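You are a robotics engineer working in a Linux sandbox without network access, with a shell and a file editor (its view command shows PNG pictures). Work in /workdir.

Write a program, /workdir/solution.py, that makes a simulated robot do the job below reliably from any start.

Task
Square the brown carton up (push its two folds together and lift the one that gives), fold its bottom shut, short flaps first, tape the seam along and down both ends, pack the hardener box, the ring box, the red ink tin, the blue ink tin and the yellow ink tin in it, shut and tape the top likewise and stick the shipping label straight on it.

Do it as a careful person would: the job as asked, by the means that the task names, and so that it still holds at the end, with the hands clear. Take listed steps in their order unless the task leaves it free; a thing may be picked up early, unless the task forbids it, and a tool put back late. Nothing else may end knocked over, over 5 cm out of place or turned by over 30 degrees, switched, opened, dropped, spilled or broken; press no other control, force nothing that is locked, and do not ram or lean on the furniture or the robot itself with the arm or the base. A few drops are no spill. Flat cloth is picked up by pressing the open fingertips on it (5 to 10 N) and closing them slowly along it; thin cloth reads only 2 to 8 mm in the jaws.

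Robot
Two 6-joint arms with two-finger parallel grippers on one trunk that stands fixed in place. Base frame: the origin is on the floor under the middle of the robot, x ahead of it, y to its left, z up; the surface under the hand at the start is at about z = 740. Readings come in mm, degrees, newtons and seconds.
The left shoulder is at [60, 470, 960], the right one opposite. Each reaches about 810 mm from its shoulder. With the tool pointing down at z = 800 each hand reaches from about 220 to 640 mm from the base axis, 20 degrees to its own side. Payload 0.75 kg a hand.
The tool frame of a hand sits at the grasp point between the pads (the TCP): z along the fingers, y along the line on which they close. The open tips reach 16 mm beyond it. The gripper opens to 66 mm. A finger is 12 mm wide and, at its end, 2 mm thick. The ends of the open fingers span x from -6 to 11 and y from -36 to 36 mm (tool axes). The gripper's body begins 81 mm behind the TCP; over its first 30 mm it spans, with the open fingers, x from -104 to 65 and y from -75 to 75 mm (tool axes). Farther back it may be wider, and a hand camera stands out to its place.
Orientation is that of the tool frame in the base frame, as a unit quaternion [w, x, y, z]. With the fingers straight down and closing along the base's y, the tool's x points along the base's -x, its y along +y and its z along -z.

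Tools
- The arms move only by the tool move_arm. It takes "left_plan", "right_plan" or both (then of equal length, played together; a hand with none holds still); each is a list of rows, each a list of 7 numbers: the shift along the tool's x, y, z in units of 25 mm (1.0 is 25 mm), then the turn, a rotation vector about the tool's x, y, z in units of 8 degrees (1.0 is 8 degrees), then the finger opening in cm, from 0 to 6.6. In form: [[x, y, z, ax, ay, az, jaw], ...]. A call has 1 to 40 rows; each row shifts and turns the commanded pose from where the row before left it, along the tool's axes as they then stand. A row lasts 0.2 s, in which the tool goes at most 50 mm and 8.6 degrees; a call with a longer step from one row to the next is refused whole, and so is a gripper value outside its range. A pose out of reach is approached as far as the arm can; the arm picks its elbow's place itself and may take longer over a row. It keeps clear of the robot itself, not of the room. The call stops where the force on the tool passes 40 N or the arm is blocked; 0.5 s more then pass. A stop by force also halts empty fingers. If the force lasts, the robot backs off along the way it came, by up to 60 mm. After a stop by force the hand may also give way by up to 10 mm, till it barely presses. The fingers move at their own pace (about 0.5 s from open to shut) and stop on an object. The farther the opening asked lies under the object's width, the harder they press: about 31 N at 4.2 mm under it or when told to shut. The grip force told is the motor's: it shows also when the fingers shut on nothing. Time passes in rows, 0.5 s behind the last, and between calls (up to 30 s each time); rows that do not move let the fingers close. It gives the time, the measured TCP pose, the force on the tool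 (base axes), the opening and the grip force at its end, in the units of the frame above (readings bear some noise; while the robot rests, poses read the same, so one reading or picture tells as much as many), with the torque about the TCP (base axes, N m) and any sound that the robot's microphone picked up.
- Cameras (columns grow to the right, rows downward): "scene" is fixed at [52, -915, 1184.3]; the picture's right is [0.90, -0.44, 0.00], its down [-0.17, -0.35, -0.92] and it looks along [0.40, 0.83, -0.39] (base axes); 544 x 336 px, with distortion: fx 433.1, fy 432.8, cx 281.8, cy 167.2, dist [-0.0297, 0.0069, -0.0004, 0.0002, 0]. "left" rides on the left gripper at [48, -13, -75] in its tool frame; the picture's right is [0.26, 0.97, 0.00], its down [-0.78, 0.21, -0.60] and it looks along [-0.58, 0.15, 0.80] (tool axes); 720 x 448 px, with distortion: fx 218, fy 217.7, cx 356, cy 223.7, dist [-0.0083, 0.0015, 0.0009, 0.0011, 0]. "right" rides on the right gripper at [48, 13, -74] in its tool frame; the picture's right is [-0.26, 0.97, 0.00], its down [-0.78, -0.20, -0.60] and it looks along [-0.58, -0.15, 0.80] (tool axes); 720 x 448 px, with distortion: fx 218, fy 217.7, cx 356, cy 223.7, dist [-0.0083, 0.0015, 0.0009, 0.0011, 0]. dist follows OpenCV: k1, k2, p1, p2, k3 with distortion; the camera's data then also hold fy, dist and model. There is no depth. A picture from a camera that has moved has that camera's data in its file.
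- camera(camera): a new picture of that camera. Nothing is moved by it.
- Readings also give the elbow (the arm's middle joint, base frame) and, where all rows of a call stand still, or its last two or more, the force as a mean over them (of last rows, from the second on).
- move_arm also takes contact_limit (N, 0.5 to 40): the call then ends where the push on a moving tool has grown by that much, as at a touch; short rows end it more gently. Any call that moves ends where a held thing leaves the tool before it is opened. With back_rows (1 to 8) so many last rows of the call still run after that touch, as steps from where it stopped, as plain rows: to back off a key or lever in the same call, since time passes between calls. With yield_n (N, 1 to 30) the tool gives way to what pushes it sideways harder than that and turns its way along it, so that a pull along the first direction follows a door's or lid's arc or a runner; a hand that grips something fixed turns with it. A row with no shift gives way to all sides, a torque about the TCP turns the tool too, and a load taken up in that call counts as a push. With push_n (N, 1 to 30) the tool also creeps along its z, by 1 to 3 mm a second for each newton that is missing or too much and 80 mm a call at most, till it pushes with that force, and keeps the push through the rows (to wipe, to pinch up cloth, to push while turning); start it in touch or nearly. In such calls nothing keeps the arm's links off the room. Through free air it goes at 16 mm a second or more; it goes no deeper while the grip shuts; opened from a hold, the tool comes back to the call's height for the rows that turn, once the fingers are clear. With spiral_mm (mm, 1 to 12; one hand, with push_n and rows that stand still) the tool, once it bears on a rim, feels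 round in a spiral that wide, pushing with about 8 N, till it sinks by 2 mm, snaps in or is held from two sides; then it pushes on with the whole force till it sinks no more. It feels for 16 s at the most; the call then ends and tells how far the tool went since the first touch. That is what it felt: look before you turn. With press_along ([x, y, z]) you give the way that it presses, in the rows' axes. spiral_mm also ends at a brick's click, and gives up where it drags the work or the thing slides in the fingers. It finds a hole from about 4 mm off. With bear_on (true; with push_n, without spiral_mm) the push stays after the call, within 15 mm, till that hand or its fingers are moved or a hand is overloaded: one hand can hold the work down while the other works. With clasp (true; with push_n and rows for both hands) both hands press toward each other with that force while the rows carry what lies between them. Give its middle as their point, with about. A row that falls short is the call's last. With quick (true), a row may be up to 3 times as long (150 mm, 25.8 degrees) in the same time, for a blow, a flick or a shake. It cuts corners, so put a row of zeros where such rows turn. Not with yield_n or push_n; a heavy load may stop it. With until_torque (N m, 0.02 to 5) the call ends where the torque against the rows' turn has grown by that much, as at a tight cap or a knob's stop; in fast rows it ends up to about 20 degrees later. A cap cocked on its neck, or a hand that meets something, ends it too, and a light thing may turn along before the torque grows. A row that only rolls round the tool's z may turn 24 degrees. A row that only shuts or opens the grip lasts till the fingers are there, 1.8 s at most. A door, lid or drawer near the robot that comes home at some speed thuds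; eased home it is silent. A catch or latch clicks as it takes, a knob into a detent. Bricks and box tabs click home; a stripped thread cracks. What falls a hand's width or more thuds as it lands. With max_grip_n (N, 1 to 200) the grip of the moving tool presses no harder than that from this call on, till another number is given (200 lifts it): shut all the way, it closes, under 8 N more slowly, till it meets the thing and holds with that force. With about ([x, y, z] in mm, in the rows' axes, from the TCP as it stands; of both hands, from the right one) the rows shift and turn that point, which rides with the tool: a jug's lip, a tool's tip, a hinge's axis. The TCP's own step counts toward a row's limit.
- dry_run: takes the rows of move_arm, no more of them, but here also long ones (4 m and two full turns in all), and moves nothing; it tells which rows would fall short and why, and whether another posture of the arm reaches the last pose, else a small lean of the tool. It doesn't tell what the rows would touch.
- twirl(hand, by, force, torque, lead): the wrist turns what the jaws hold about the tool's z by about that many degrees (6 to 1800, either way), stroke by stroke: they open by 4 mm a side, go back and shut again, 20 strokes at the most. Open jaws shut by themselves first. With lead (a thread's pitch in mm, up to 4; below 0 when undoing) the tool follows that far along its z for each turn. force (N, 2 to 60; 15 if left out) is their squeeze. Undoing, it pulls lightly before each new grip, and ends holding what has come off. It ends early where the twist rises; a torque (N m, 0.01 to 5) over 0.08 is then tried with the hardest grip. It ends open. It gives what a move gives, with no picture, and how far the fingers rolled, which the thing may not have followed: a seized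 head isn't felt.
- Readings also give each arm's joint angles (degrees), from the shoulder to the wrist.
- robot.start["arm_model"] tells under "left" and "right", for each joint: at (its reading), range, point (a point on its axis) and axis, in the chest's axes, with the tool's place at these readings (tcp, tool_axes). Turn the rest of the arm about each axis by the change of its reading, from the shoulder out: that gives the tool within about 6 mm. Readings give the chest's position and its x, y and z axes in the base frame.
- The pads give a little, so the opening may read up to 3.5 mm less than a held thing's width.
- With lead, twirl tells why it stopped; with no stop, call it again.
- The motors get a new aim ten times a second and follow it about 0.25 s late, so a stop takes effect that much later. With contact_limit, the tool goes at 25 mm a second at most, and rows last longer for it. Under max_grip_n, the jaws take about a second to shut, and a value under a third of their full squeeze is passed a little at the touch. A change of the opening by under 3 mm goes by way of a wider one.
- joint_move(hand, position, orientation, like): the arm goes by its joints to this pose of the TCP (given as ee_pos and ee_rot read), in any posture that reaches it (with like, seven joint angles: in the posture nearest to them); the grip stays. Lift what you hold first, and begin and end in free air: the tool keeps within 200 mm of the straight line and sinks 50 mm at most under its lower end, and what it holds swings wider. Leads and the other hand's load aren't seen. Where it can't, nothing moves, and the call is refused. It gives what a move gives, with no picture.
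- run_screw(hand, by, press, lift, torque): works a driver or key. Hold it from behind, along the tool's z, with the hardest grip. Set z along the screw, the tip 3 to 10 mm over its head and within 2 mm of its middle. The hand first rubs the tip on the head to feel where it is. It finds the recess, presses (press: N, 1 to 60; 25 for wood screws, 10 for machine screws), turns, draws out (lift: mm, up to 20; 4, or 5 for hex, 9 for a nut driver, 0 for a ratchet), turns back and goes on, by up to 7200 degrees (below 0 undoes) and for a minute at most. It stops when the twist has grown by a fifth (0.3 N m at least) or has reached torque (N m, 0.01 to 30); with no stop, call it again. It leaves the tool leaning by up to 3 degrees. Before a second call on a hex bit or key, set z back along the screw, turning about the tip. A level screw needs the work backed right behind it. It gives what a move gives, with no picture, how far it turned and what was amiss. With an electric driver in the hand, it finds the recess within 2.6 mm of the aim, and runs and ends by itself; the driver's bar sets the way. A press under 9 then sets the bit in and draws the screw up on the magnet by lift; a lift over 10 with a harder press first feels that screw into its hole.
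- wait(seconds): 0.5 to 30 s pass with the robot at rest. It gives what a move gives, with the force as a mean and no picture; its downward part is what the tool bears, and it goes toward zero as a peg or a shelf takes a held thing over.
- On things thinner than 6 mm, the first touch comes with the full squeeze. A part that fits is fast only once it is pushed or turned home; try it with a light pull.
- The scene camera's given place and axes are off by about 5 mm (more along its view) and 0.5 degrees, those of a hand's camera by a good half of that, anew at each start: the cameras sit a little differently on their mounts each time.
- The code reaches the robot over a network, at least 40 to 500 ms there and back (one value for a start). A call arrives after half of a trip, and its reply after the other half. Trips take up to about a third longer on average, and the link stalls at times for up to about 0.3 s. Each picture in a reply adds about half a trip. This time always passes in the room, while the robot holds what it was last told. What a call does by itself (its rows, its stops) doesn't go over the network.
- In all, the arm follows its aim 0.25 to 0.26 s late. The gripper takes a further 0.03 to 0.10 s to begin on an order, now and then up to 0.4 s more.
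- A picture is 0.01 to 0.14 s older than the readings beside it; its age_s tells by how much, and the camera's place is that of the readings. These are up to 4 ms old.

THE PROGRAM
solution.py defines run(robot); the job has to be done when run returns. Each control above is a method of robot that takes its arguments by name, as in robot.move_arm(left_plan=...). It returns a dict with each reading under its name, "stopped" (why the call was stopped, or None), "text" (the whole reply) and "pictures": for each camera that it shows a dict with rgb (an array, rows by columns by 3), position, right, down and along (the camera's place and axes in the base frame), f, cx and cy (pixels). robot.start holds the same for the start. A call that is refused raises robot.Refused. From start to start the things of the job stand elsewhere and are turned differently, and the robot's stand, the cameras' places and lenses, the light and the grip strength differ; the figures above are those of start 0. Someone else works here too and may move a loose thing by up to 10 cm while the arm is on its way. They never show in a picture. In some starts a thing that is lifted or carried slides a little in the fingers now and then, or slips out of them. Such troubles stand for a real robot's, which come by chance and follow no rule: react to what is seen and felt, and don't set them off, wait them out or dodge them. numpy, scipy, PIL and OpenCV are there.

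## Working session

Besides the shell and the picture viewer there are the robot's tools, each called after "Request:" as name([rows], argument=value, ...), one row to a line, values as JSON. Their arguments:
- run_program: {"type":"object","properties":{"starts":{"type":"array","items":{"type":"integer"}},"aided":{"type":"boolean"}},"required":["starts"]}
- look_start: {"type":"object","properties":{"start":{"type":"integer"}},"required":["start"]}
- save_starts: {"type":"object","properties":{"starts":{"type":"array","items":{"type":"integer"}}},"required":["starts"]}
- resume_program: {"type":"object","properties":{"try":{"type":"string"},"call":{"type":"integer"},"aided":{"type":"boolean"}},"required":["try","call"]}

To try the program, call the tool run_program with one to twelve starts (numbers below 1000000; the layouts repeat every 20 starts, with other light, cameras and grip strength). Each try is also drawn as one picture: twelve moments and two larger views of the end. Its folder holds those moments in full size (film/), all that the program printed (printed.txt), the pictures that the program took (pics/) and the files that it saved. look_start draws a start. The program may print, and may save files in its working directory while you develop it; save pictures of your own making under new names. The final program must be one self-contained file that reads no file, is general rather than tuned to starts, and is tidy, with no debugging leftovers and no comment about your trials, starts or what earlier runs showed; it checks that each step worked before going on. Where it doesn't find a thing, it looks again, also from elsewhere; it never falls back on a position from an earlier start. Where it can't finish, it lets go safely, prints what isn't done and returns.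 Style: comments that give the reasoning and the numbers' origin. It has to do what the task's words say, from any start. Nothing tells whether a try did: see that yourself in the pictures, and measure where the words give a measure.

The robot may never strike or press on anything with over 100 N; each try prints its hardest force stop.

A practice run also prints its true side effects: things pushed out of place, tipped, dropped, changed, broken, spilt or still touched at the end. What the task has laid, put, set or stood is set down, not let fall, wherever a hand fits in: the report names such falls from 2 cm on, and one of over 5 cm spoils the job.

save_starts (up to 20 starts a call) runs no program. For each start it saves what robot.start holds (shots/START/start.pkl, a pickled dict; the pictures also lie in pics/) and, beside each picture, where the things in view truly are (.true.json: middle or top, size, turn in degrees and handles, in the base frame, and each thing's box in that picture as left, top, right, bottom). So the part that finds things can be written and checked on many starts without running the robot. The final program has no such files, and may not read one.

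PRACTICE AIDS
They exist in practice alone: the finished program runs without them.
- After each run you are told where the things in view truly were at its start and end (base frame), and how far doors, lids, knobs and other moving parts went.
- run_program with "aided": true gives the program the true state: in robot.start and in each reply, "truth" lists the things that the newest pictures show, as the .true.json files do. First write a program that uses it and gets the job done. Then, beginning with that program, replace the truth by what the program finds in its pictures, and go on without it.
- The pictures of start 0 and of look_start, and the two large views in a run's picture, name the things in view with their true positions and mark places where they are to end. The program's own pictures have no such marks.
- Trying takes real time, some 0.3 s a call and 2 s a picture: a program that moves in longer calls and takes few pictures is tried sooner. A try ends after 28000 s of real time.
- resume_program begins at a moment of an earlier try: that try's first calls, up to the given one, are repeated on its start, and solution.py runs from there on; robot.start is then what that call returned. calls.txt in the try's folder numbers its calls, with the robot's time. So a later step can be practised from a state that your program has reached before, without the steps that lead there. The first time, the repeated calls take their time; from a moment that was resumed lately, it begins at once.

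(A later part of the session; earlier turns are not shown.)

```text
truly, at the start (base frame, mm): brown carton middle [446.0, -192.0, 742.0], turned -73.0 degrees; hardener box middle [358.0, 187.0, 756.0], turned 148.0 degrees; brown carton inside top [404.0, -206.0, 823.0], turned -73.0 degrees; ring box middle [403.0, -2.0, 752.0], turned 42.0 degrees; ink tin middle [298.0, 9.0, 760.0], turned -1.0 degrees; ink tin middle [330.0, 94.0, 760.0], turned -4.0 degrees; ink tin middle [418.0, 90.0, 760.0], turned -13.0 degrees; shipping label middle [601.0, 42.0, 815.0], turned -124.0 degrees; brown carton left bottom flap middle [354.0, -190.0, 748.0], turned to 0.0 degrees (shut 90.0, open 0.0); brown carton front bottom flap middle [359.0, -220.0, 742.0], turned to 0.0 degrees (shut 90.0, open 0.0); brown carton left wall middle [437.0, -163.0, 748.0], turned to 2.0 degrees (shut 90.0, open 0.0); brown carton left top flap middle [521.0, -137.0, 748.0], turned to 0.0 degrees (shut 90.0, open 0.0); brown carton back bottom flap middle [407.0, -372.0, 751.0], turned to 0.0 degrees (shut 90.0, open 0.0); brown carton front top flap middle [533.0, -165.0, 742.0], turned to 0.0 degrees (shut 90.0, open 0.0); brown carton back wall middle [494.0, -345.0, 751.0], turned to 178.0 degrees (shut 90.0, open 0.0); label feeder middle [623.0, 27.0, 777.0], turned -124.0 degrees
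truly, at the end (base frame, mm): brown carton middle [337.0, -163.0, 792.0], turned 151.0 degrees; shipping label middle [392.0, -53.0, 845.0], turned -118.0 degrees; brown carton front top flap middle [356.0, -127.0, 843.0], turned to 90.2 degrees (shut 90.0, open 0.0); brown carton left top flap middle [435.0, -125.0, 838.0], turned to 91.1 degrees (shut 90.0, open 0.0); brown carton back top flap middle [390.0, -52.0, 843.0], turned to 90.4 degrees (shut 90.0, open 0.0); brown carton right top flap middle [311.0, -54.0, 832.0], turned to 99.8 degrees (shut 90.0, open 0.0); brown carton left wall middle [472.0, -143.0, 792.0], turned to 87.7 degrees (shut 90.0, open 0.0); brown carton right wall middle [275.0, -36.0, 792.0], turned to 87.7 degrees (shut 90.0, open 0.0); brown carton back wall middle [410.0, -16.0, 792.0], turned to 92.3 degrees (shut 90.0, open 0.0)
truly, parts that move: brown carton left bottom flap turns from 90 (shut) to 0 (open) degrees: 0 at the start, 0 to 164.4 on the way, 89.7 at the end; brown carton front bottom flap turns from 90 (shut) to 0 (open) degrees: 0 at the start, 0 to 90.4 on the way, 90 at the end; brown carton left wall turns from 90 (shut) to 0 (open) degrees: 2 at the start, 2 to 135 on the way, 87.7 at the end; brown carton left top flap turns from 90 (shut) to 0 (open) degrees: 0 at the start, 0 to 146.6 on the way, 91.1 at the end; brown carton back bottom flap turns from 90 (shut) to 0 (open) degrees: 0 at the start, 0 to 90.5 on the way, 90 at the end; brown carton front top flap turns from 90 (shut) to 0 (open) degrees: 0 at the start, -54.6 to 90.3 on the way, 90.2 at the end; brown carton back wall turns from 90 (shut) to 0 (open) degrees: 178 at the start, 45 to 178 on the way, 92.3 at the end; brown carton back top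 flap turns from 90 (shut) to 0 (open) degrees: 0 at the start, -55.3 to 90.5 on the way, 90.4 at the end
The carton is packed, taped at bottom and top, and labelled.

start 169: the program ran to its end; ended at 1053 s after 613 calls; force stops 0; side effects: none; picture: runs/109_start169/film.png
truly, at the start (base frame, mm): brown carton middle [299.0, -110.0, 742.0], turned -63.0 degrees; hardener box middle [356.0, 300.0, 756.0], turned -37.0 degrees; brown carton inside top [260.0, -130.0, 823.0], turned -63.0 degrees; ring box middle [347.0, 77.0, 752.0], turned 174.0 degrees; ink tin middle [247.0, 113.0, 760.0], turned 109.0 degrees; ink tin middle [393.0, 165.0, 760.0], turned 10.0 degrees; ink tin middle [236.0, 284.0, 760.0], turned -17.0 degrees; shipping label middle [474.0, 207.0, 815.0], turned -89.0 degrees; brown carton left wall middle [286.0, -83.0, 748.0], turned to 2.0 degrees (shut 90.0, open 0.0); brown carton left top flap middle [364.0, -44.0, 748.0], turned to 0.0 degrees (shut 90.0, open 0.0); brown carton front top flap middle [381.0, -69.0, 742.0], turned to 0.0 degrees (shut 90.0, open 0.0); label feeder middle [500.0, 208.0, 777.0], turned -89.0 degrees; brown carton left bottom flap middle [208.0, -123.0, 748.0], turned to 0.0 degrees (shut 90.0, open 0.0); brown carton front bottom flap middle [218.0, -152.0, 742.0], turned to 0.0 degrees (shut 90.0, open 0.0); brown carton back wall middle [372.0, -253.0, 751.0], turned to 178.0 degrees (shut 90.0, open 0.0); brown carton back top flap middle [453.0, -211.0, 751.0], turned to -0.0 degrees (shut 90.0, open 0.0)
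truly, at the end (base frame, mm): brown carton middle [309.0, -159.0, 792.0], turned 145.0 degrees; shipping label middle [378.0, -57.0, 845.0], turned -125.0 degrees; brown carton front top flap middle [333.0, -126.0, 843.0], turned to 90.3 degrees (shut 90.0, open 0.0); brown carton left top flap middle [415.0, -133.0, 839.0], turned to 90.4 degrees (shut 90.0, open 0.0); brown carton back top flap middle [380.0, -58.0, 843.0], turned to 90.3 degrees (shut 90.0, open 0.0); brown carton right top flap middle [298.0, -51.0, 837.0], turned to 92.8 degrees (shut 90.0, open 0.0); brown carton left wall middle [448.0, -156.0, 792.0], turned to 89.8 degrees (shut 90.0, open 0.0); brown carton right wall middle [265.0, -28.0, 792.0], turned to 89.8 degrees (shut 90.0, open 0.0); brown carton back wall middle [403.0, -25.0, 792.0], turned to 90.2 degrees (shut 90.0, open 0.0); label feeder middle [500.0, 208.0, 777.0], turned -89.0 degrees; carton leaflet middle [646.0, -95.0, 873.0], turned -94.0 degrees; red tape gun middle [406.0, -494.0, 769.0], turned 25.0 degrees
truly, parts that move: brown carton left wall turns from 90 (shut) to 0 (open) degrees: 2 at the start, 2 to 135 on the way, 89.8 at the end; brown carton left top flap turns from 90 (shut) to 0 (open) degrees: 0 at the start, 0 to 146.2 on the way, 90.4 at the end; brown carton front top flap turns from 90 (shut) to 0 (open) degrees: 0 at the start, -54.3 to 90.5 on the way, 90.3 at the end; brown carton left bottom flap turns from 90 (shut) to 0 (open) degrees: 0 at the start, 0 to 165.2 on the way, 89.8 at the end; brown carton front bottom flap turns from 90 (shut) to 0 (open) degrees: 0 at the start, -0.8 to 90.8 on the way, 90 at the end; brown carton back wall turns from 90 (shut) to 0 (open) degrees: 178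 at the start, 45 to 178 on the way, 90.2 at the end; brown carton back top flap turns from 90 (shut) to 0 (open) degrees: -0 at the start, -51.2 to 90.5 on the way, 90.3 at the end; brown carton back bottom flap turns from 90 (shut) to 0 (open) degrees: 0 at the start, -0.7 to 90.8 on the way, 90 at the end
The carton is packed, taped at bottom and top, and labelled.

start 170: the program ran to its end; ended at 1027 s after 620 calls; force stops 0; side effects: none; picture: runs/109_start170/film.png
truly, at the start (base frame, mm): brown carton middle [330.0, -170.0, 742.0], turned -90.0 degrees; hardener box middle [348.0, 116.0, 756.0], turned -146.0 degrees; brown carton inside top [285.0, -170.0, 823.0], turned -90.0 degrees; ring box middle [369.0, 6.0, 752.0], turned 91.0 degrees; ink tin middle [268.0, -17.0, 760.0], turned 133.0 degrees; ink tin middle [274.0, 257.0, 760.0], turned -174.0 degrees; ink tin middle [398.0, 222.0, 760.0], turned 64.0 degrees; shipping label middle [470.0, 60.0, 815.0], turned -90.0 degrees; brown carton back top flap middle [421.0, -330.0, 751.0], turned to 0.0 degrees (shut 90.0, open 0.0); brown carton front top flap middle [421.0, -170.0, 742.0], turned to 0.0 degrees (shut 90.0, open 0.0); brown carton back wall middle [330.0, -330.0, 751.0], turned to 178.0 degrees (shut 90.0, open 0.0); brown carton left top flap middle [417.0, -140.0, 748.0], turned to 0.0 degrees (shut 90.0, open 0.0); brown carton left wall middle [330.0, -140.0, 748.0], turned to 2.0 degrees (shut 90.0, open 0.0); label feeder middle [496.0, 60.0, 777.0], turned -90.0 degrees; brown carton right top flap middle [417.0, -360.0, 745.0], turned to -0.0 degrees (shut 90.0, open 0.0); brown carton right wall middle [330.0, -360.0, 745.0], turned to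 2.0 degrees (shut 90.0, open 0.0)
truly, at the end (base frame, mm): brown carton middle [338.0, -175.0, 792.0], turned 151.0 degrees; shipping label middle [396.0, -66.0, 845.0], turned -118.0 degrees; brown carton front top flap middle [358.0, -139.0, 843.0], turned to 90.2 degrees (shut 90.0, open 0.0); brown carton left top flap middle [440.0, -137.0, 839.0], turned to 90.0 degrees (shut 90.0, open 0.0); brown carton right top flap middle [315.0, -69.0, 839.0], turned to 90.7 degrees (shut 90.0, open 0.0); brown carton back top flap middle [398.0, -67.0, 843.0], turned to 90.3 degrees (shut 90.0, open 0.0); brown carton right wall middle [280.0, -50.0, 792.0], turned to 90.0 degrees (shut 90.0, open 0.0); brown carton left wall middle [476.0, -157.0, 792.0], turned to 90.0 degrees (shut 90.0, open 0.0); brown carton back wall middle [417.0, -32.0, 792.0], turned to 90.0 degrees (shut 90.0, open 0.0); label feeder middle [496.0, 60.0, 777.0], turned -90.0 degrees
truly, parts that move: brown carton back top flap turns from 90 (shut) to 0 (open) degrees: 0 at the start, -52.4 to 90.3 on the way, 90.3 at the end; brown carton front top flap turns from 90 (shut) to 0 (open) degrees: 0 at the start, -55.2 to 90.3 on the way, 90.2 at the end; brown carton back wall turns from 90 (shut) to 0 (open) degrees: 178 at the start, 45 to 178 on the way, 90 at the end; brown carton left top flap turns from 90 (shut) to 0 (open) degrees: 0 at the start, 0 to 146.2 on the way, 90 at the end; brown carton left wall turns from 90 (shut) to 0 (open) degrees: 2 at the start, 2 to 114.4 on the way, 90 at the end; brown carton right top flap turns from 90 (shut) to 0 (open) degrees: -0 at the start, -0 to 162.1 on the way, 90.7 at the end; brown carton right wall turns from 90 (shut) to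 0 (open) degrees: 2 at the start, 2 to 135 on the way, 90 at the end; brown carton left bottom flap turns from 90 (shut) to 0 (open) degrees: 0 at the start, 0 to 165.6 on the way, 89.8 at the end
The carton is packed, taped at bottom and top, and labelled.

start 171: the program ran to its end; ended at 1137 s after 634 calls; force stops 0; side effects: none; picture: runs/109_start171/film.png
truly, at the start (base frame, mm): brown carton middle [390.0, -197.0, 742.0], turned -100.0 degrees; hardener box middle [402.0, 226.0, 756.0], turned -50.0 degrees; brown carton inside top [347.0, -189.0, 823.0], turned -100.0 degrees; ring box middle [452.0, -10.0, 752.0], turned 116.0 degrees; ink tin middle [309.0, 8.0, 760.0], turned 4.0 degrees; ink tin middle [329.0, 106.0, 760.0], turned 0.0 degrees; ink tin middle [557.0, 173.0, 760.0], turned 135.0 degrees; shipping label middle [591.0, 19.0, 815.0], turned -95.0 degrees; brown carton back top flap middle [453.0, -370.0, 751.0], turned to 0.0 degrees (shut 90.0, open 0.0); brown carton front top flap middle [480.0, -213.0, 742.0], turned to 0.0 degrees (shut 90.0, open 0.0); brown carton right top flap middle [444.0, -399.0, 745.0], turned to -0.0 degrees (shut 90.0, open 0.0); brown carton back wall middle [363.0, -355.0, 751.0], turned to 178.0 degrees (shut 90.0, open 0.0); brown carton left top flap middle [482.0, -182.0, 748.0], turned to 0.0 degrees (shut 90.0, open 0.0); brown carton right wall middle [358.0, -384.0, 745.0], turned to 2.0 degrees (shut 90.0, open 0.0); brown carton left wall middle [396.0, -167.0, 748.0], turned to 2.0 degrees (shut 90.0, open 0.0); brown carton back bottom flap middle [273.0, -339.0, 751.0], turned to 0.0 degrees (shut 90.0, open 0.0)
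truly, at the end (base frame, mm): brown carton middle [332.0, -163.0, 792.0], turned 151.0 degrees; shipping label middle [389.0, -57.0, 845.0], turned -119.0 degrees; brown carton front top flap middle [351.0, -128.0, 843.0], turned to 90.4 degrees (shut 90.0, open 0.0); brown carton left top flap middle [435.0, -126.0, 838.0], turned to 91.5 degrees (shut 90.0, open 0.0); brown carton right top flap middle [309.0, -58.0, 835.0], turned to 96.0 degrees (shut 90.0, open 0.0); brown carton back top flap middle [393.0, -57.0, 843.0], turned to 90.4 degrees (shut 90.0, open 0.0); brown carton right wall middle [274.0, -38.0, 792.0], turned to 90.8 degrees (shut 90.0, open 0.0); brown carton left wall middle [470.0, -147.0, 792.0], turned to 90.8 degrees (shut 90.0, open 0.0); brown carton back wall middle [413.0, -21.0, 792.0], turned to 89.2 degrees (shut 90.0, open 0.0)
truly, parts that move: brown carton back top flap turns from 90 (shut) to 0 (open) degrees: 0 at the start, -56.1 to 90.5 on the way, 90.4 at the end; brown carton front top flap turns from 90 (shut) to 0 (open) degrees: 0 at the start, -54.5 to 90.6 on the way, 90.4 at the end; brown carton right top flap turns from 90 (shut) to 0 (open) degrees: -0 at the start, -0 to 163.3 on the way, 96 at the end; brown carton back wall turns from 90 (shut) to 0 (open) degrees: 178 at the start, 45 to 178 on the way, 89.2 at the end; brown carton left top flap turns from 90 (shut) to 0 (open) degrees: 0 at the start, 0 to 146.2 on the way, 91.5 at the end; brown carton right wall turns from 90 (shut) to 0 (open) degrees: 2 at the start, 2 to 135 on the way, 90.8 at the end; brown carton left wall turns from 90 (shut) to 0 (open) degrees: 2 at the start, 2 to 135 on the way, 90.8 at the end; brown carton back bottom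 flap turns from 90 (shut) to 0 (open) degrees: 0 at the start, -1.3 to 90.8 on the way, 90 at the end
The carton is packed, taped at bottom and top, and labelled.

start 172: the program ran to its end; ended at 1169 s after 648 calls; force stops 0; side effects: none; picture: runs/109_start172/film.png
truly, at the start (base frame, mm): brown carton middle [480.0, -120.0, 742.0], turned -90.0 degrees; hardener box middle [488.0, 245.0, 756.0], turned 80.0 degrees; brown carton inside top [435.0, -120.0, 823.0], turned -90.0 degrees; ring box middle [475.0, 65.0, 752.0], turned -86.0 degrees; ink tin middle [372.0, 55.0, 760.0], turned -2.0 degrees; ink tin middle [378.0, 140.0, 760.0], turned -2.0 degrees; ink tin middle [370.0, 224.0, 760.0], turned -2.0 degrees; shipping label middle [620.0, 110.0, 815.0], turned -90.0 degrees; brown carton front bottom flap middle [389.0, -120.0, 742.0], turned to 0.0 degrees (shut 90.0, open 0.0); brown carton left bottom flap middle [393.0, -90.0, 748.0], turned to 0.0 degrees (shut 90.0, open 0.0); brown carton back bottom flap middle [389.0, -280.0, 751.0], turned to 0.0 degrees (shut 90.0, open 0.0); brown carton left wall middle [480.0, -90.0, 748.0], turned to 2.0 degrees (shut 90.0, open 0.0); brown carton back wall middle [480.0, -280.0, 751.0], turned to 178.0 degrees (shut 90.0, open 0.0); brown carton right bottom flap middle [393.0, -310.0, 745.0], turned to -0.0 degrees (shut 90.0, open 0.0); brown carton right wall middle [480.0, -310.0, 745.0], turned to 2.0 degrees (shut 90.0, open 0.0); brown carton left top flap middle [567.0, -90.0, 748.0], turned to 0.0 degrees (shut 90.0, open 0.0)
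truly, at the end (base frame, mm): brown carton middle [368.0, -124.0, 792.0], turned 157.0 degrees; shipping label middle [414.0, -14.0, 845.0], turned -112.0 degrees; brown carton front top flap middle [384.0, -87.0, 843.0], turned to 90.3 degrees (shut 90.0, open 0.0); brown carton left top flap middle [467.0, -76.0, 839.0], turned to 90.4 degrees (shut 90.0, open 0.0); brown carton back top flap middle [419.0, -13.0, 843.0], turned to 90.3 degrees (shut 90.0, open 0.0); brown carton right top flap middle [335.0, -23.0, 835.0], turned to 96.2 degrees (shut 90.0, open 0.0); brown carton left wall middle [505.0, -93.0, 792.0], turned to 91.4 degrees (shut 90.0, open 0.0); brown carton right wall middle [298.0, -7.0, 792.0], turned to 91.4 degrees (shut 90.0, open 0.0); brown carton back wall middle [435.0, 25.0, 792.0], turned to 88.6 degrees (shut 90.0, open 0.0); brown carton front bottom flap middle [384.0, -87.0, 742.0], turned to 90.0 degrees (shut 90.0, open 0.0)
truly, parts that move: brown carton front bottom flap turns from 90 (shut) to 0 (open) degrees: 0 at the start, -1.5 to 90.5 on the way, 90 at the end; brown carton left bottom flap turns from 90 (shut) to 0 (open) degrees: 0 at the start, 0 to 166.3 on the way, 89.7 at the end; brown carton back bottom flap turns from 90 (shut) to 0 (open) degrees: 0 at the start, -1.5 to 90.7 on the way, 90.3 at the end; brown carton left wall turns from 90 (shut) to 0 (open) degrees: 2 at the start, 2 to 135 on the way, 91.4 at the end; brown carton back wall turns from 90 (shut) to 0 (open) degrees: 178 at the start, 45 to 178 on the way, 88.6 at the end; brown carton right bottom flap turns from 90 (shut) to 0 (open) degrees: -0 at the start, -0 to 163.8 on the way, 89.7 at the end; brown carton right wall turns from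 90 (shut) to 0 (open) degrees: 2 at the start, 2 to 135 on the way, 91.4 at the end; brown carton left top flap turns from 90 (shut) to 0 (open) degrees: 0 at the start, 0 to 146.2 on the way, 90.4 at the end
The carton is packed, taped at bottom and top, and labelled.

start 173: the program ran to its end; ended at 1254 s after 683 calls; force stops 0; side effects: none; picture: runs/109_start173/film.png
truly, at the start (base frame, mm): brown carton middle [385.0, -213.0, 742.0], turned -72.0 degrees; hardener box middle [375.0, 151.0, 756.0], turned -86.0 degrees; brown carton inside top [343.0, -227.0, 823.0], turned -72.0 degrees; ring box middle [403.0, 7.0, 752.0], turned 100.0 degrees; ink tin middle [302.0, 32.0, 760.0], turned 6.0 degrees; ink tin middle [480.0, 153.0, 760.0], turned -160.0 degrees; ink tin middle [288.0, 199.0, 760.0], turned 2.0 degrees; shipping label middle [525.0, 30.0, 815.0], turned -108.0 degrees; brown carton left wall middle [376.0, -184.0, 748.0], turned to 2.0 degrees (shut 90.0, open 0.0); brown carton left bottom flap middle [293.0, -212.0, 748.0], turned to 0.0 degrees (shut 90.0, open 0.0); brown carton left top flap middle [459.0, -157.0, 748.0], turned to 0.0 degrees (shut 90.0, open 0.0); brown carton front bottom flap middle [299.0, -241.0, 742.0], turned to 0.0 degrees (shut 90.0, open 0.0); brown carton front top flap middle [472.0, -184.0, 742.0], turned to 0.0 degrees (shut 90.0, open 0.0); brown carton back wall middle [435.0, -365.0, 751.0], turned to 178.0 degrees (shut 90.0, open 0.0); brown carton back bottom flap middle [348.0, -393.0, 751.0], turned to 0.0 degrees (shut 90.0, open 0.0); brown carton back top flap middle [522.0, -336.0, 751.0], turned to 0.0 degrees (shut 90.0, open 0.0)
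truly, at the end (base frame, mm): brown carton middle [343.0, -160.0, 792.0], turned 152.0 degrees; shipping label middle [396.0, -48.0, 845.0], turned -117.0 degrees; brown carton front top flap middle [362.0, -124.0, 843.0], turned to 90.2 degrees (shut 90.0, open 0.0); brown carton left top flap middle [443.0, -121.0, 839.0], turned to 90.2 degrees (shut 90.0, open 0.0); brown carton back top flap middle [399.0, -51.0, 843.0], turned to 90.3 degrees (shut 90.0, open 0.0); brown carton right top flap middle [318.0, -54.0, 837.0], turned to 92.9 degrees (shut 90.0, open 0.0); brown carton left wall middle [479.0, -140.0, 792.0], turned to 89.5 degrees (shut 90.0, open 0.0); brown carton right wall middle [282.0, -35.0, 792.0], turned to 89.5 degrees (shut 90.0, open 0.0); brown carton back wall middle [419.0, -15.0, 792.0], turned to 90.5 degrees (shut 90.0, open 0.0); brown carton front bottom flap middle [362.0, -124.0, 742.0], turned to 90.0 degrees (shut 90.0, open 0.0); label feeder middle [550.0, 22.0, 777.0], turned -108.0 degrees
truly, parts that move: brown carton left wall turns from 90 (shut) to 0 (open) degrees: 2 at the start, 2 to 135 on the way, 89.5 at the end; brown carton left bottom flap turns from 90 (shut) to 0 (open) degrees: 0 at the start, 0 to 166.8 on the way, 89.8 at the end; brown carton left top flap turns from 90 (shut) to 0 (open) degrees: 0 at the start, 0 to 146.2 on the way, 90.2 at the end; brown carton front bottom flap turns from 90 (shut) to 0 (open) degrees: 0 at the start, 0 to 90.8 on the way, 90 at the end; brown carton front top flap turns from 90 (shut) to 0 (open) degrees: 0 at the start, -57.1 to 90.4 on the way, 90.2 at the end; brown carton back wall turns from 90 (shut) to 0 (open) degrees: 178 at the start, 45 to 178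 on the way, 90.5 at the end; brown carton back bottom flap turns from 90 (shut) to 0 (open) degrees: 0 at the start, 0 to 90.8 on the way, 90 at the end; brown carton back top flap turns from 90 (shut) to 0 (open) degrees: 0 at the start, -52.4 to 90.5 on the way, 90.3 at the end
The carton is packed, taped at bottom and top, and labelled.
```

```bash
cd /workdir; cp -r src keep/src_109; time python3 tools/verify.py 109
```

```text
152 [340, 663] 540
153 [323, 663] 535
164 [295, 594] 464
165 [306, 608] 477
166 [323, 638] 510
167 [348, 665, 750] 524
168 [346, 658] 515
169 [299, 603] 474
170 [313, 611] 485
171 [324, 627] 502
172 [318, 635] 505
173 [361, 671] 543
real	0m2.828s
user	0m2.697s
sys	0m0.060s
```

View /workdir/tmp/v_in.png

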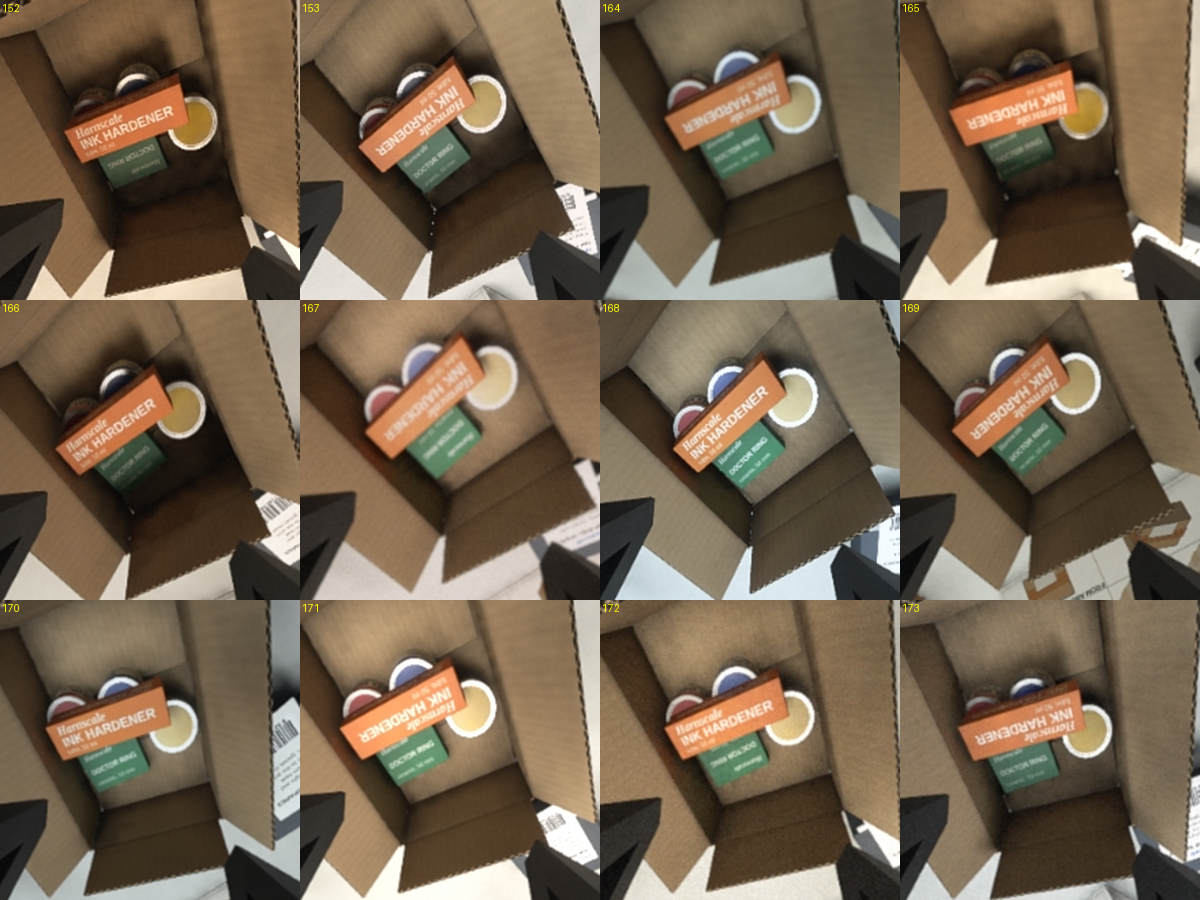

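View /workdir/tmp/v_tails.png

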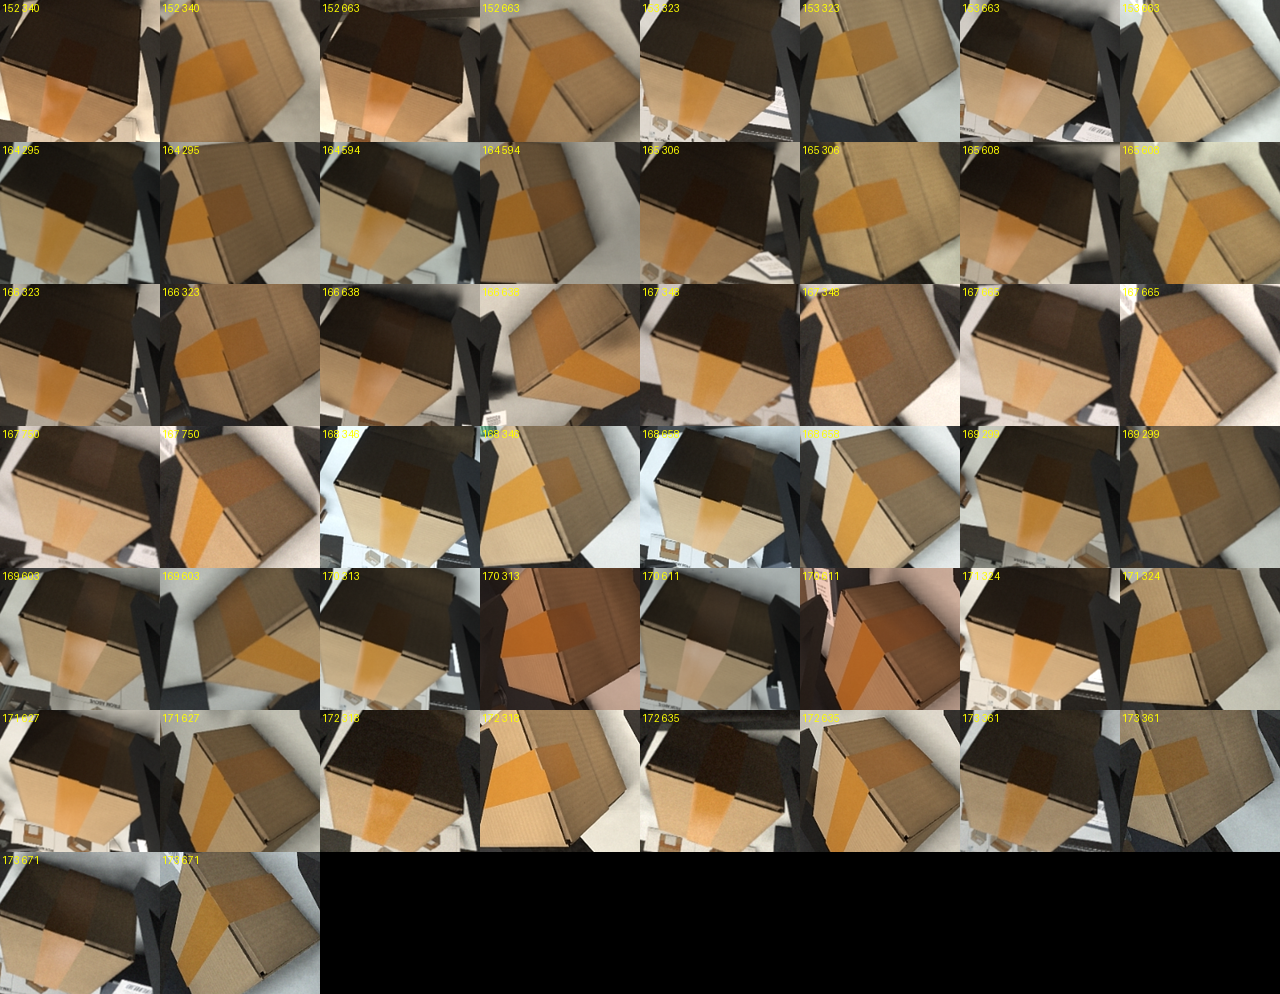

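View /workdir/tmp/v_end.png

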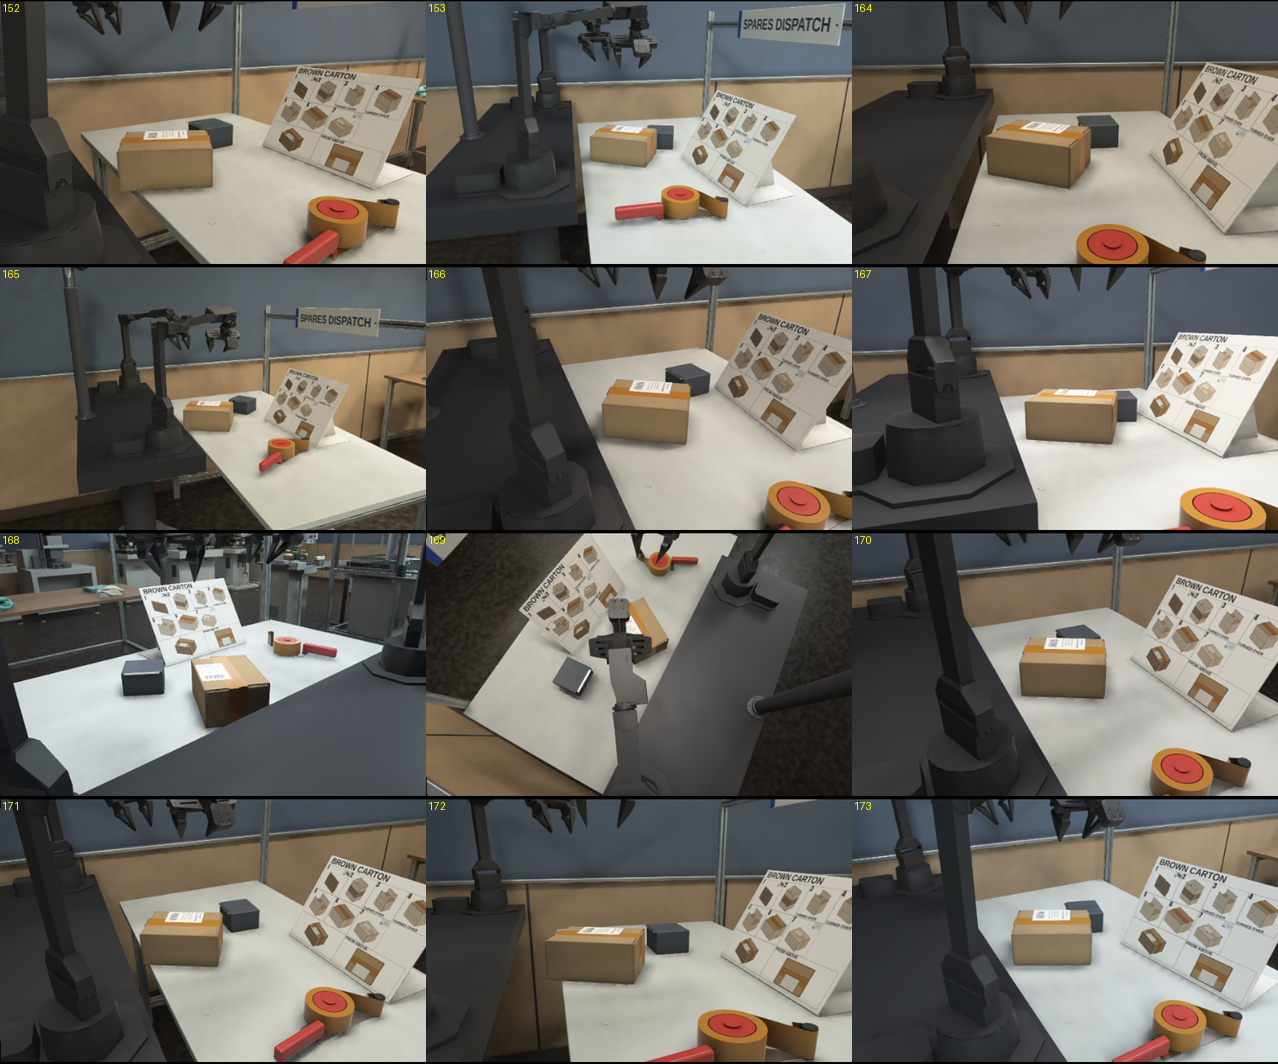

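View /workdir/tmp/v_dark.png

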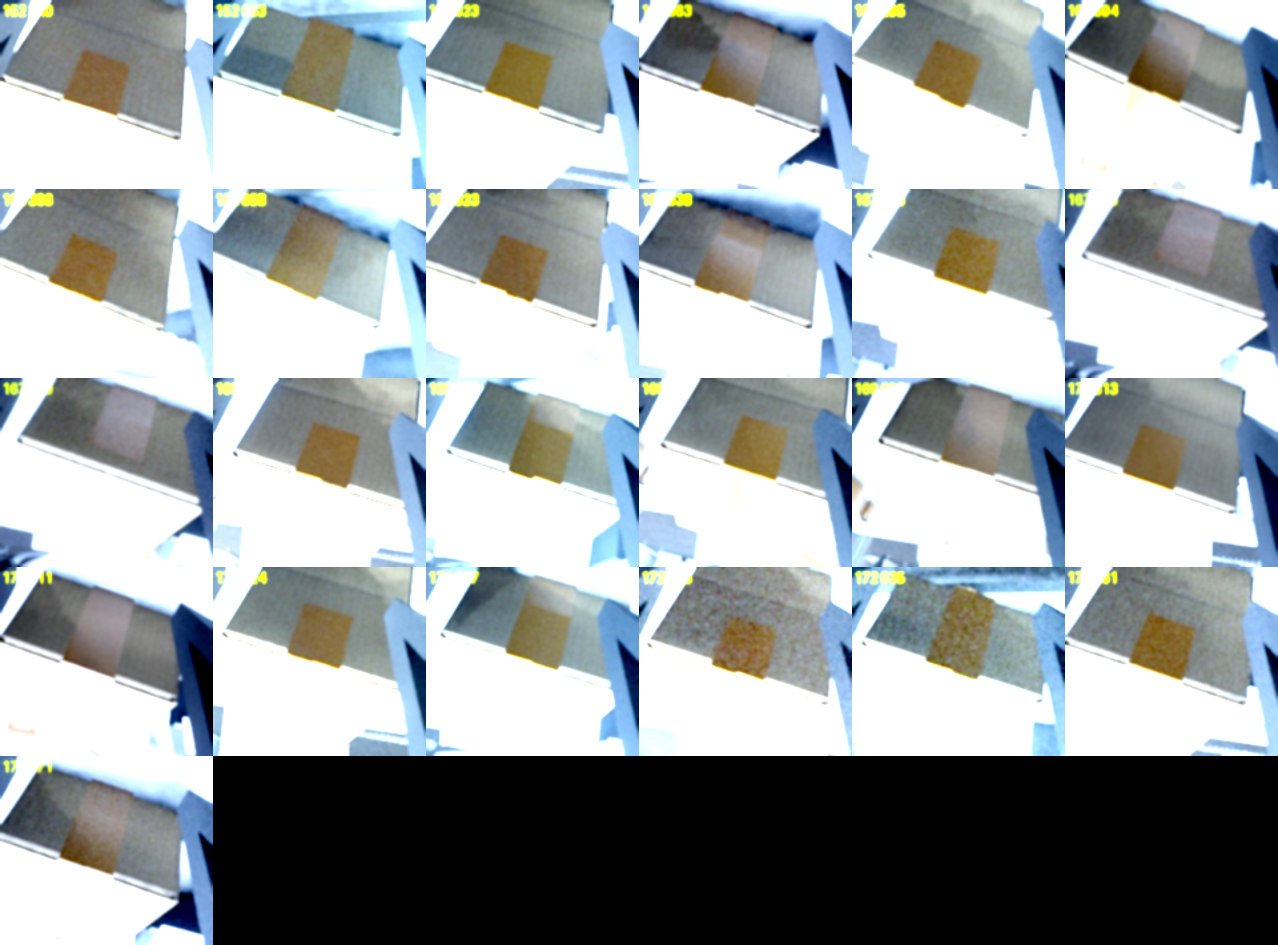

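```bash
cd /workdir && sed -n 100,150p src/m_tape.py; sed -n 625,668p runs/109_start167/calls.txt | cut -c1-150
```

```text
    were, and joined to the rest."""
    heard, shift = "", bench.gun_shift
    for push, deeper, aside in ((6, 1, 0), (7.5, 1.15, 0), (8.5, 1.2, -12), (8.5, 1.2, 12)):
        bench.gun_shift = shift + aside * bench.carton.pose.R[:, 1]
        start, finish = ((HALF_HEIGHT - deeper * depth, elevation) for depth, elevation in spots)
        roll(bench, (end * (SIDE_X + 7), *start))
        bench.rig.settle(bench.rig.right)
        heard += roll(bench, (end * SIDE_X, *start, -end * push * X), step=3)
        heard += roll(bench, (end * SIDE_X, *finish, -end * push * X), step=3)
        heard += roll(bench, (end * (SIDE_X + 2), *finish), step=3)
        if re.search(r"rip\W*rip", heard):
            return not heard.startswith("snap")
    return False


def tape_seam(bench):
    """The tape sticks only where the roller presses it with over 3 N, and is then heard ripping
    off the roll. The roller would catch on the flaps' cut ends, so it goes round both edges in the
    air, which draws the tape tight over them. Notes whether tape was heard on both end walls."""
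    rig, carton, left, right = bench.rig, bench.carton, bench.rig.left, bench.rig.right
    low, inner = HALF_HEIGHT - LAST_TAIL, HALF_LENGTH - 12
    left.jaw, bench.gun_shift = OPEN, np.zeros(3)
    q = taping_room(bench, carton, bench.gun_grip)[1]
    travel(rig, bench.blocks(bench.gun), left=across_seam(carton, 85), right=q - right.error(q))
    if not bench.carton_stayed():
        return
    rig.move(left=across_seam(carton, 68), step=9)
    rig.settle(left, within=1, tries=3)
    hold_down(rig, lambda height: across_seam(carton, height), ((50, 0), (35, 2), (18, 7), (0, 15)))
    sight_gun(bench, ("scene", "left"))
    if gun_slid(bench)[2] > 14:
        raise Trouble("the tape gun has slid to the fingertips")
    first = along_wall(bench, 1, (FIRST_TAIL, STEEP), (13, STEEP - 4))
    roll(bench, (SIDE_X + 2, TOP_Z + 10, STEEP - 4), (inner, TOP_Z + 10, UPRIGHT))
    sight_gun(bench, ("scene", "left"))
    roll(bench, (inner, TOP_Z + 6, UPRIGHT))
    rig.settle(right)
    roll(bench, (inner, TOP_Z, UPRIGHT, -10 * Z), (15, TOP_Z, UPRIGHT, -10 * Z))
    # The roller and the tape now keep the flaps shut, while the left hand makes way.
    rig.move(left=[across_seam(carton, 0), across_seam(carton, 25), beside_seam(carton, 25)], step=15)
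    hold_down(rig, lambda height: beside_seam(carton, height), ((10, 0), (0, 15)))
    sight_gun(bench)
    roll(bench, (-inner - 6, TOP_Z, 66, -10 * Z))
    roll(bench, (-inner - 6, TOP_Z + 6, 66), (-SIDE_X - 8, TOP_Z + 2, TRAILING))
    sight_gun(bench, ("scene",))
    sight_roller(bench)
    last = along_wall(bench, -1, (20, TRAILING), (LAST_TAIL, TRAILING))
    # Tipped up and drawn away, the gun parts the tape.
    roll(bench, (-SIDE_X - 30, low, 65), (-SIDE_X - 70, HALF_HEIGHT, 80), (-SIDE_X - 60, TOP_Z + 55, 80), step=10)
    rig.move(left=[beside_seam(carton, 0), beside_seam(carton, 60)], step=15)
    bench.carton, bench.tails_heard = carton.but(upper=[90] * 4), first and last
625 1217.8 s camera
626 1221.8 s move_arm
627 1222.1 s camera
628 1222.6 s camera
629 1226.7 s move_arm
630 1227.0 s camera
631 1227.5 s camera
632 1229.2 s move_arm
633 1230.4 s move_arm
634 1232.4 s move_arm
635 1233.7 s move_arm
636 1235.0 s move_arm
637 1236.7 s move_arm
638 1237.9 s move_arm
639 1239.1 s move_arm
640 1240.8 s move_arm
641 1243.5 s move_arm
642 1244.7 s move_arm
643 1245.0 s camera
644 1255.3 s move_arm
645 1259.0 s move_arm
646 1259.3 s camera
647 1259.8 s camera
648 1260.3 s camera
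649 1262.0 s move_arm
650 1263.2 s move_arm
651 1264.5 s move_arm
652 1265.9 s move_arm
653 1267.1 s move_arm
654 1268.3 s move_arm
655 1269.6 s move_arm
656 1270.6 s move_arm
657 1271.7 s move_arm
658 1272.8 s move_arm
659 1273.1 s camera
660 1273.7 s camera
661 1274.1 s camera
662 1276.3 s move_arm
663 1277.5 s move_arm
664 1278.8 s move_arm
665 1280.6 s move_arm
666 1284.5 s move_arm
667 1286.3 s move_arm
668 1290.0 s move_arm
```

```bash
cd /workdir && ls runs/109_start167/pics | grep -v json | awk -F_ '$1>=636' | tr '\n' ' '; python3 - <<'EOF'
import cv2,numpy as np,glob
ims=[]
for n in (665,750):
    f=glob.glob(f'runs/109_start167/pics/{n}_*.png')[0]; im=cv2.imread(f); print(f)
    c=im[110:330,230:490].astype(float)
    a=cv2.resize(np.uint8(np.clip(c,0,255)),None,fx=2.4,fy=2.4,interpolation=cv2.INTER_CUBIC)
    b=cv2.resize(np.uint8(np.clip((c-25)*3,0,255)),None,fx=2.4,fy=2.4,interpolation=cv2.INTER_CUBIC)
    g=cv2.GaussianBlur(c,(0,0),1.2); r=np.log(g[...,2]/(g[...,0]+1)+1e-3)
    d=cv2.resize(cv2.applyColorMap(np.uint8(np.clip((r-.2)*500,0,255)),cv2.COLORMAP_TURBO),None,fx=2.4,fy=2.4)
    ims.append(np.hstack([a,b,d]))
cv2.imwrite('tmp/m.png',np.vstack(ims))
EOF
```

```text
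651_right.png 657_right.png 658_scene.png 661_left.png 662_right.png 663_scene.png 665_left.png 666_right.png 668_right.png 669_scene.png 681_right.png 684_left.png 685_right.png 686_scene.png 697_right.png 698_scene.png 699_left.png 707_right.png 708_scene.png 709_left.png 717_right.png 720_right.png 721_scene.png 722_left.png 736_right.png 742_right.png 743_scene.png 746_left.png 747_right.png 748_scene.png 750_left.png 751_right.png 756_left.png 757_right.png 758_scene.png 769_left.png 770_right.png 771_scene.png 774_right.png 775_scene.png 797_left.png 798_right.png 799_scene.png runs/109_start167/pics/665_left.png
runs/109_start167/pics/750_left.png
```

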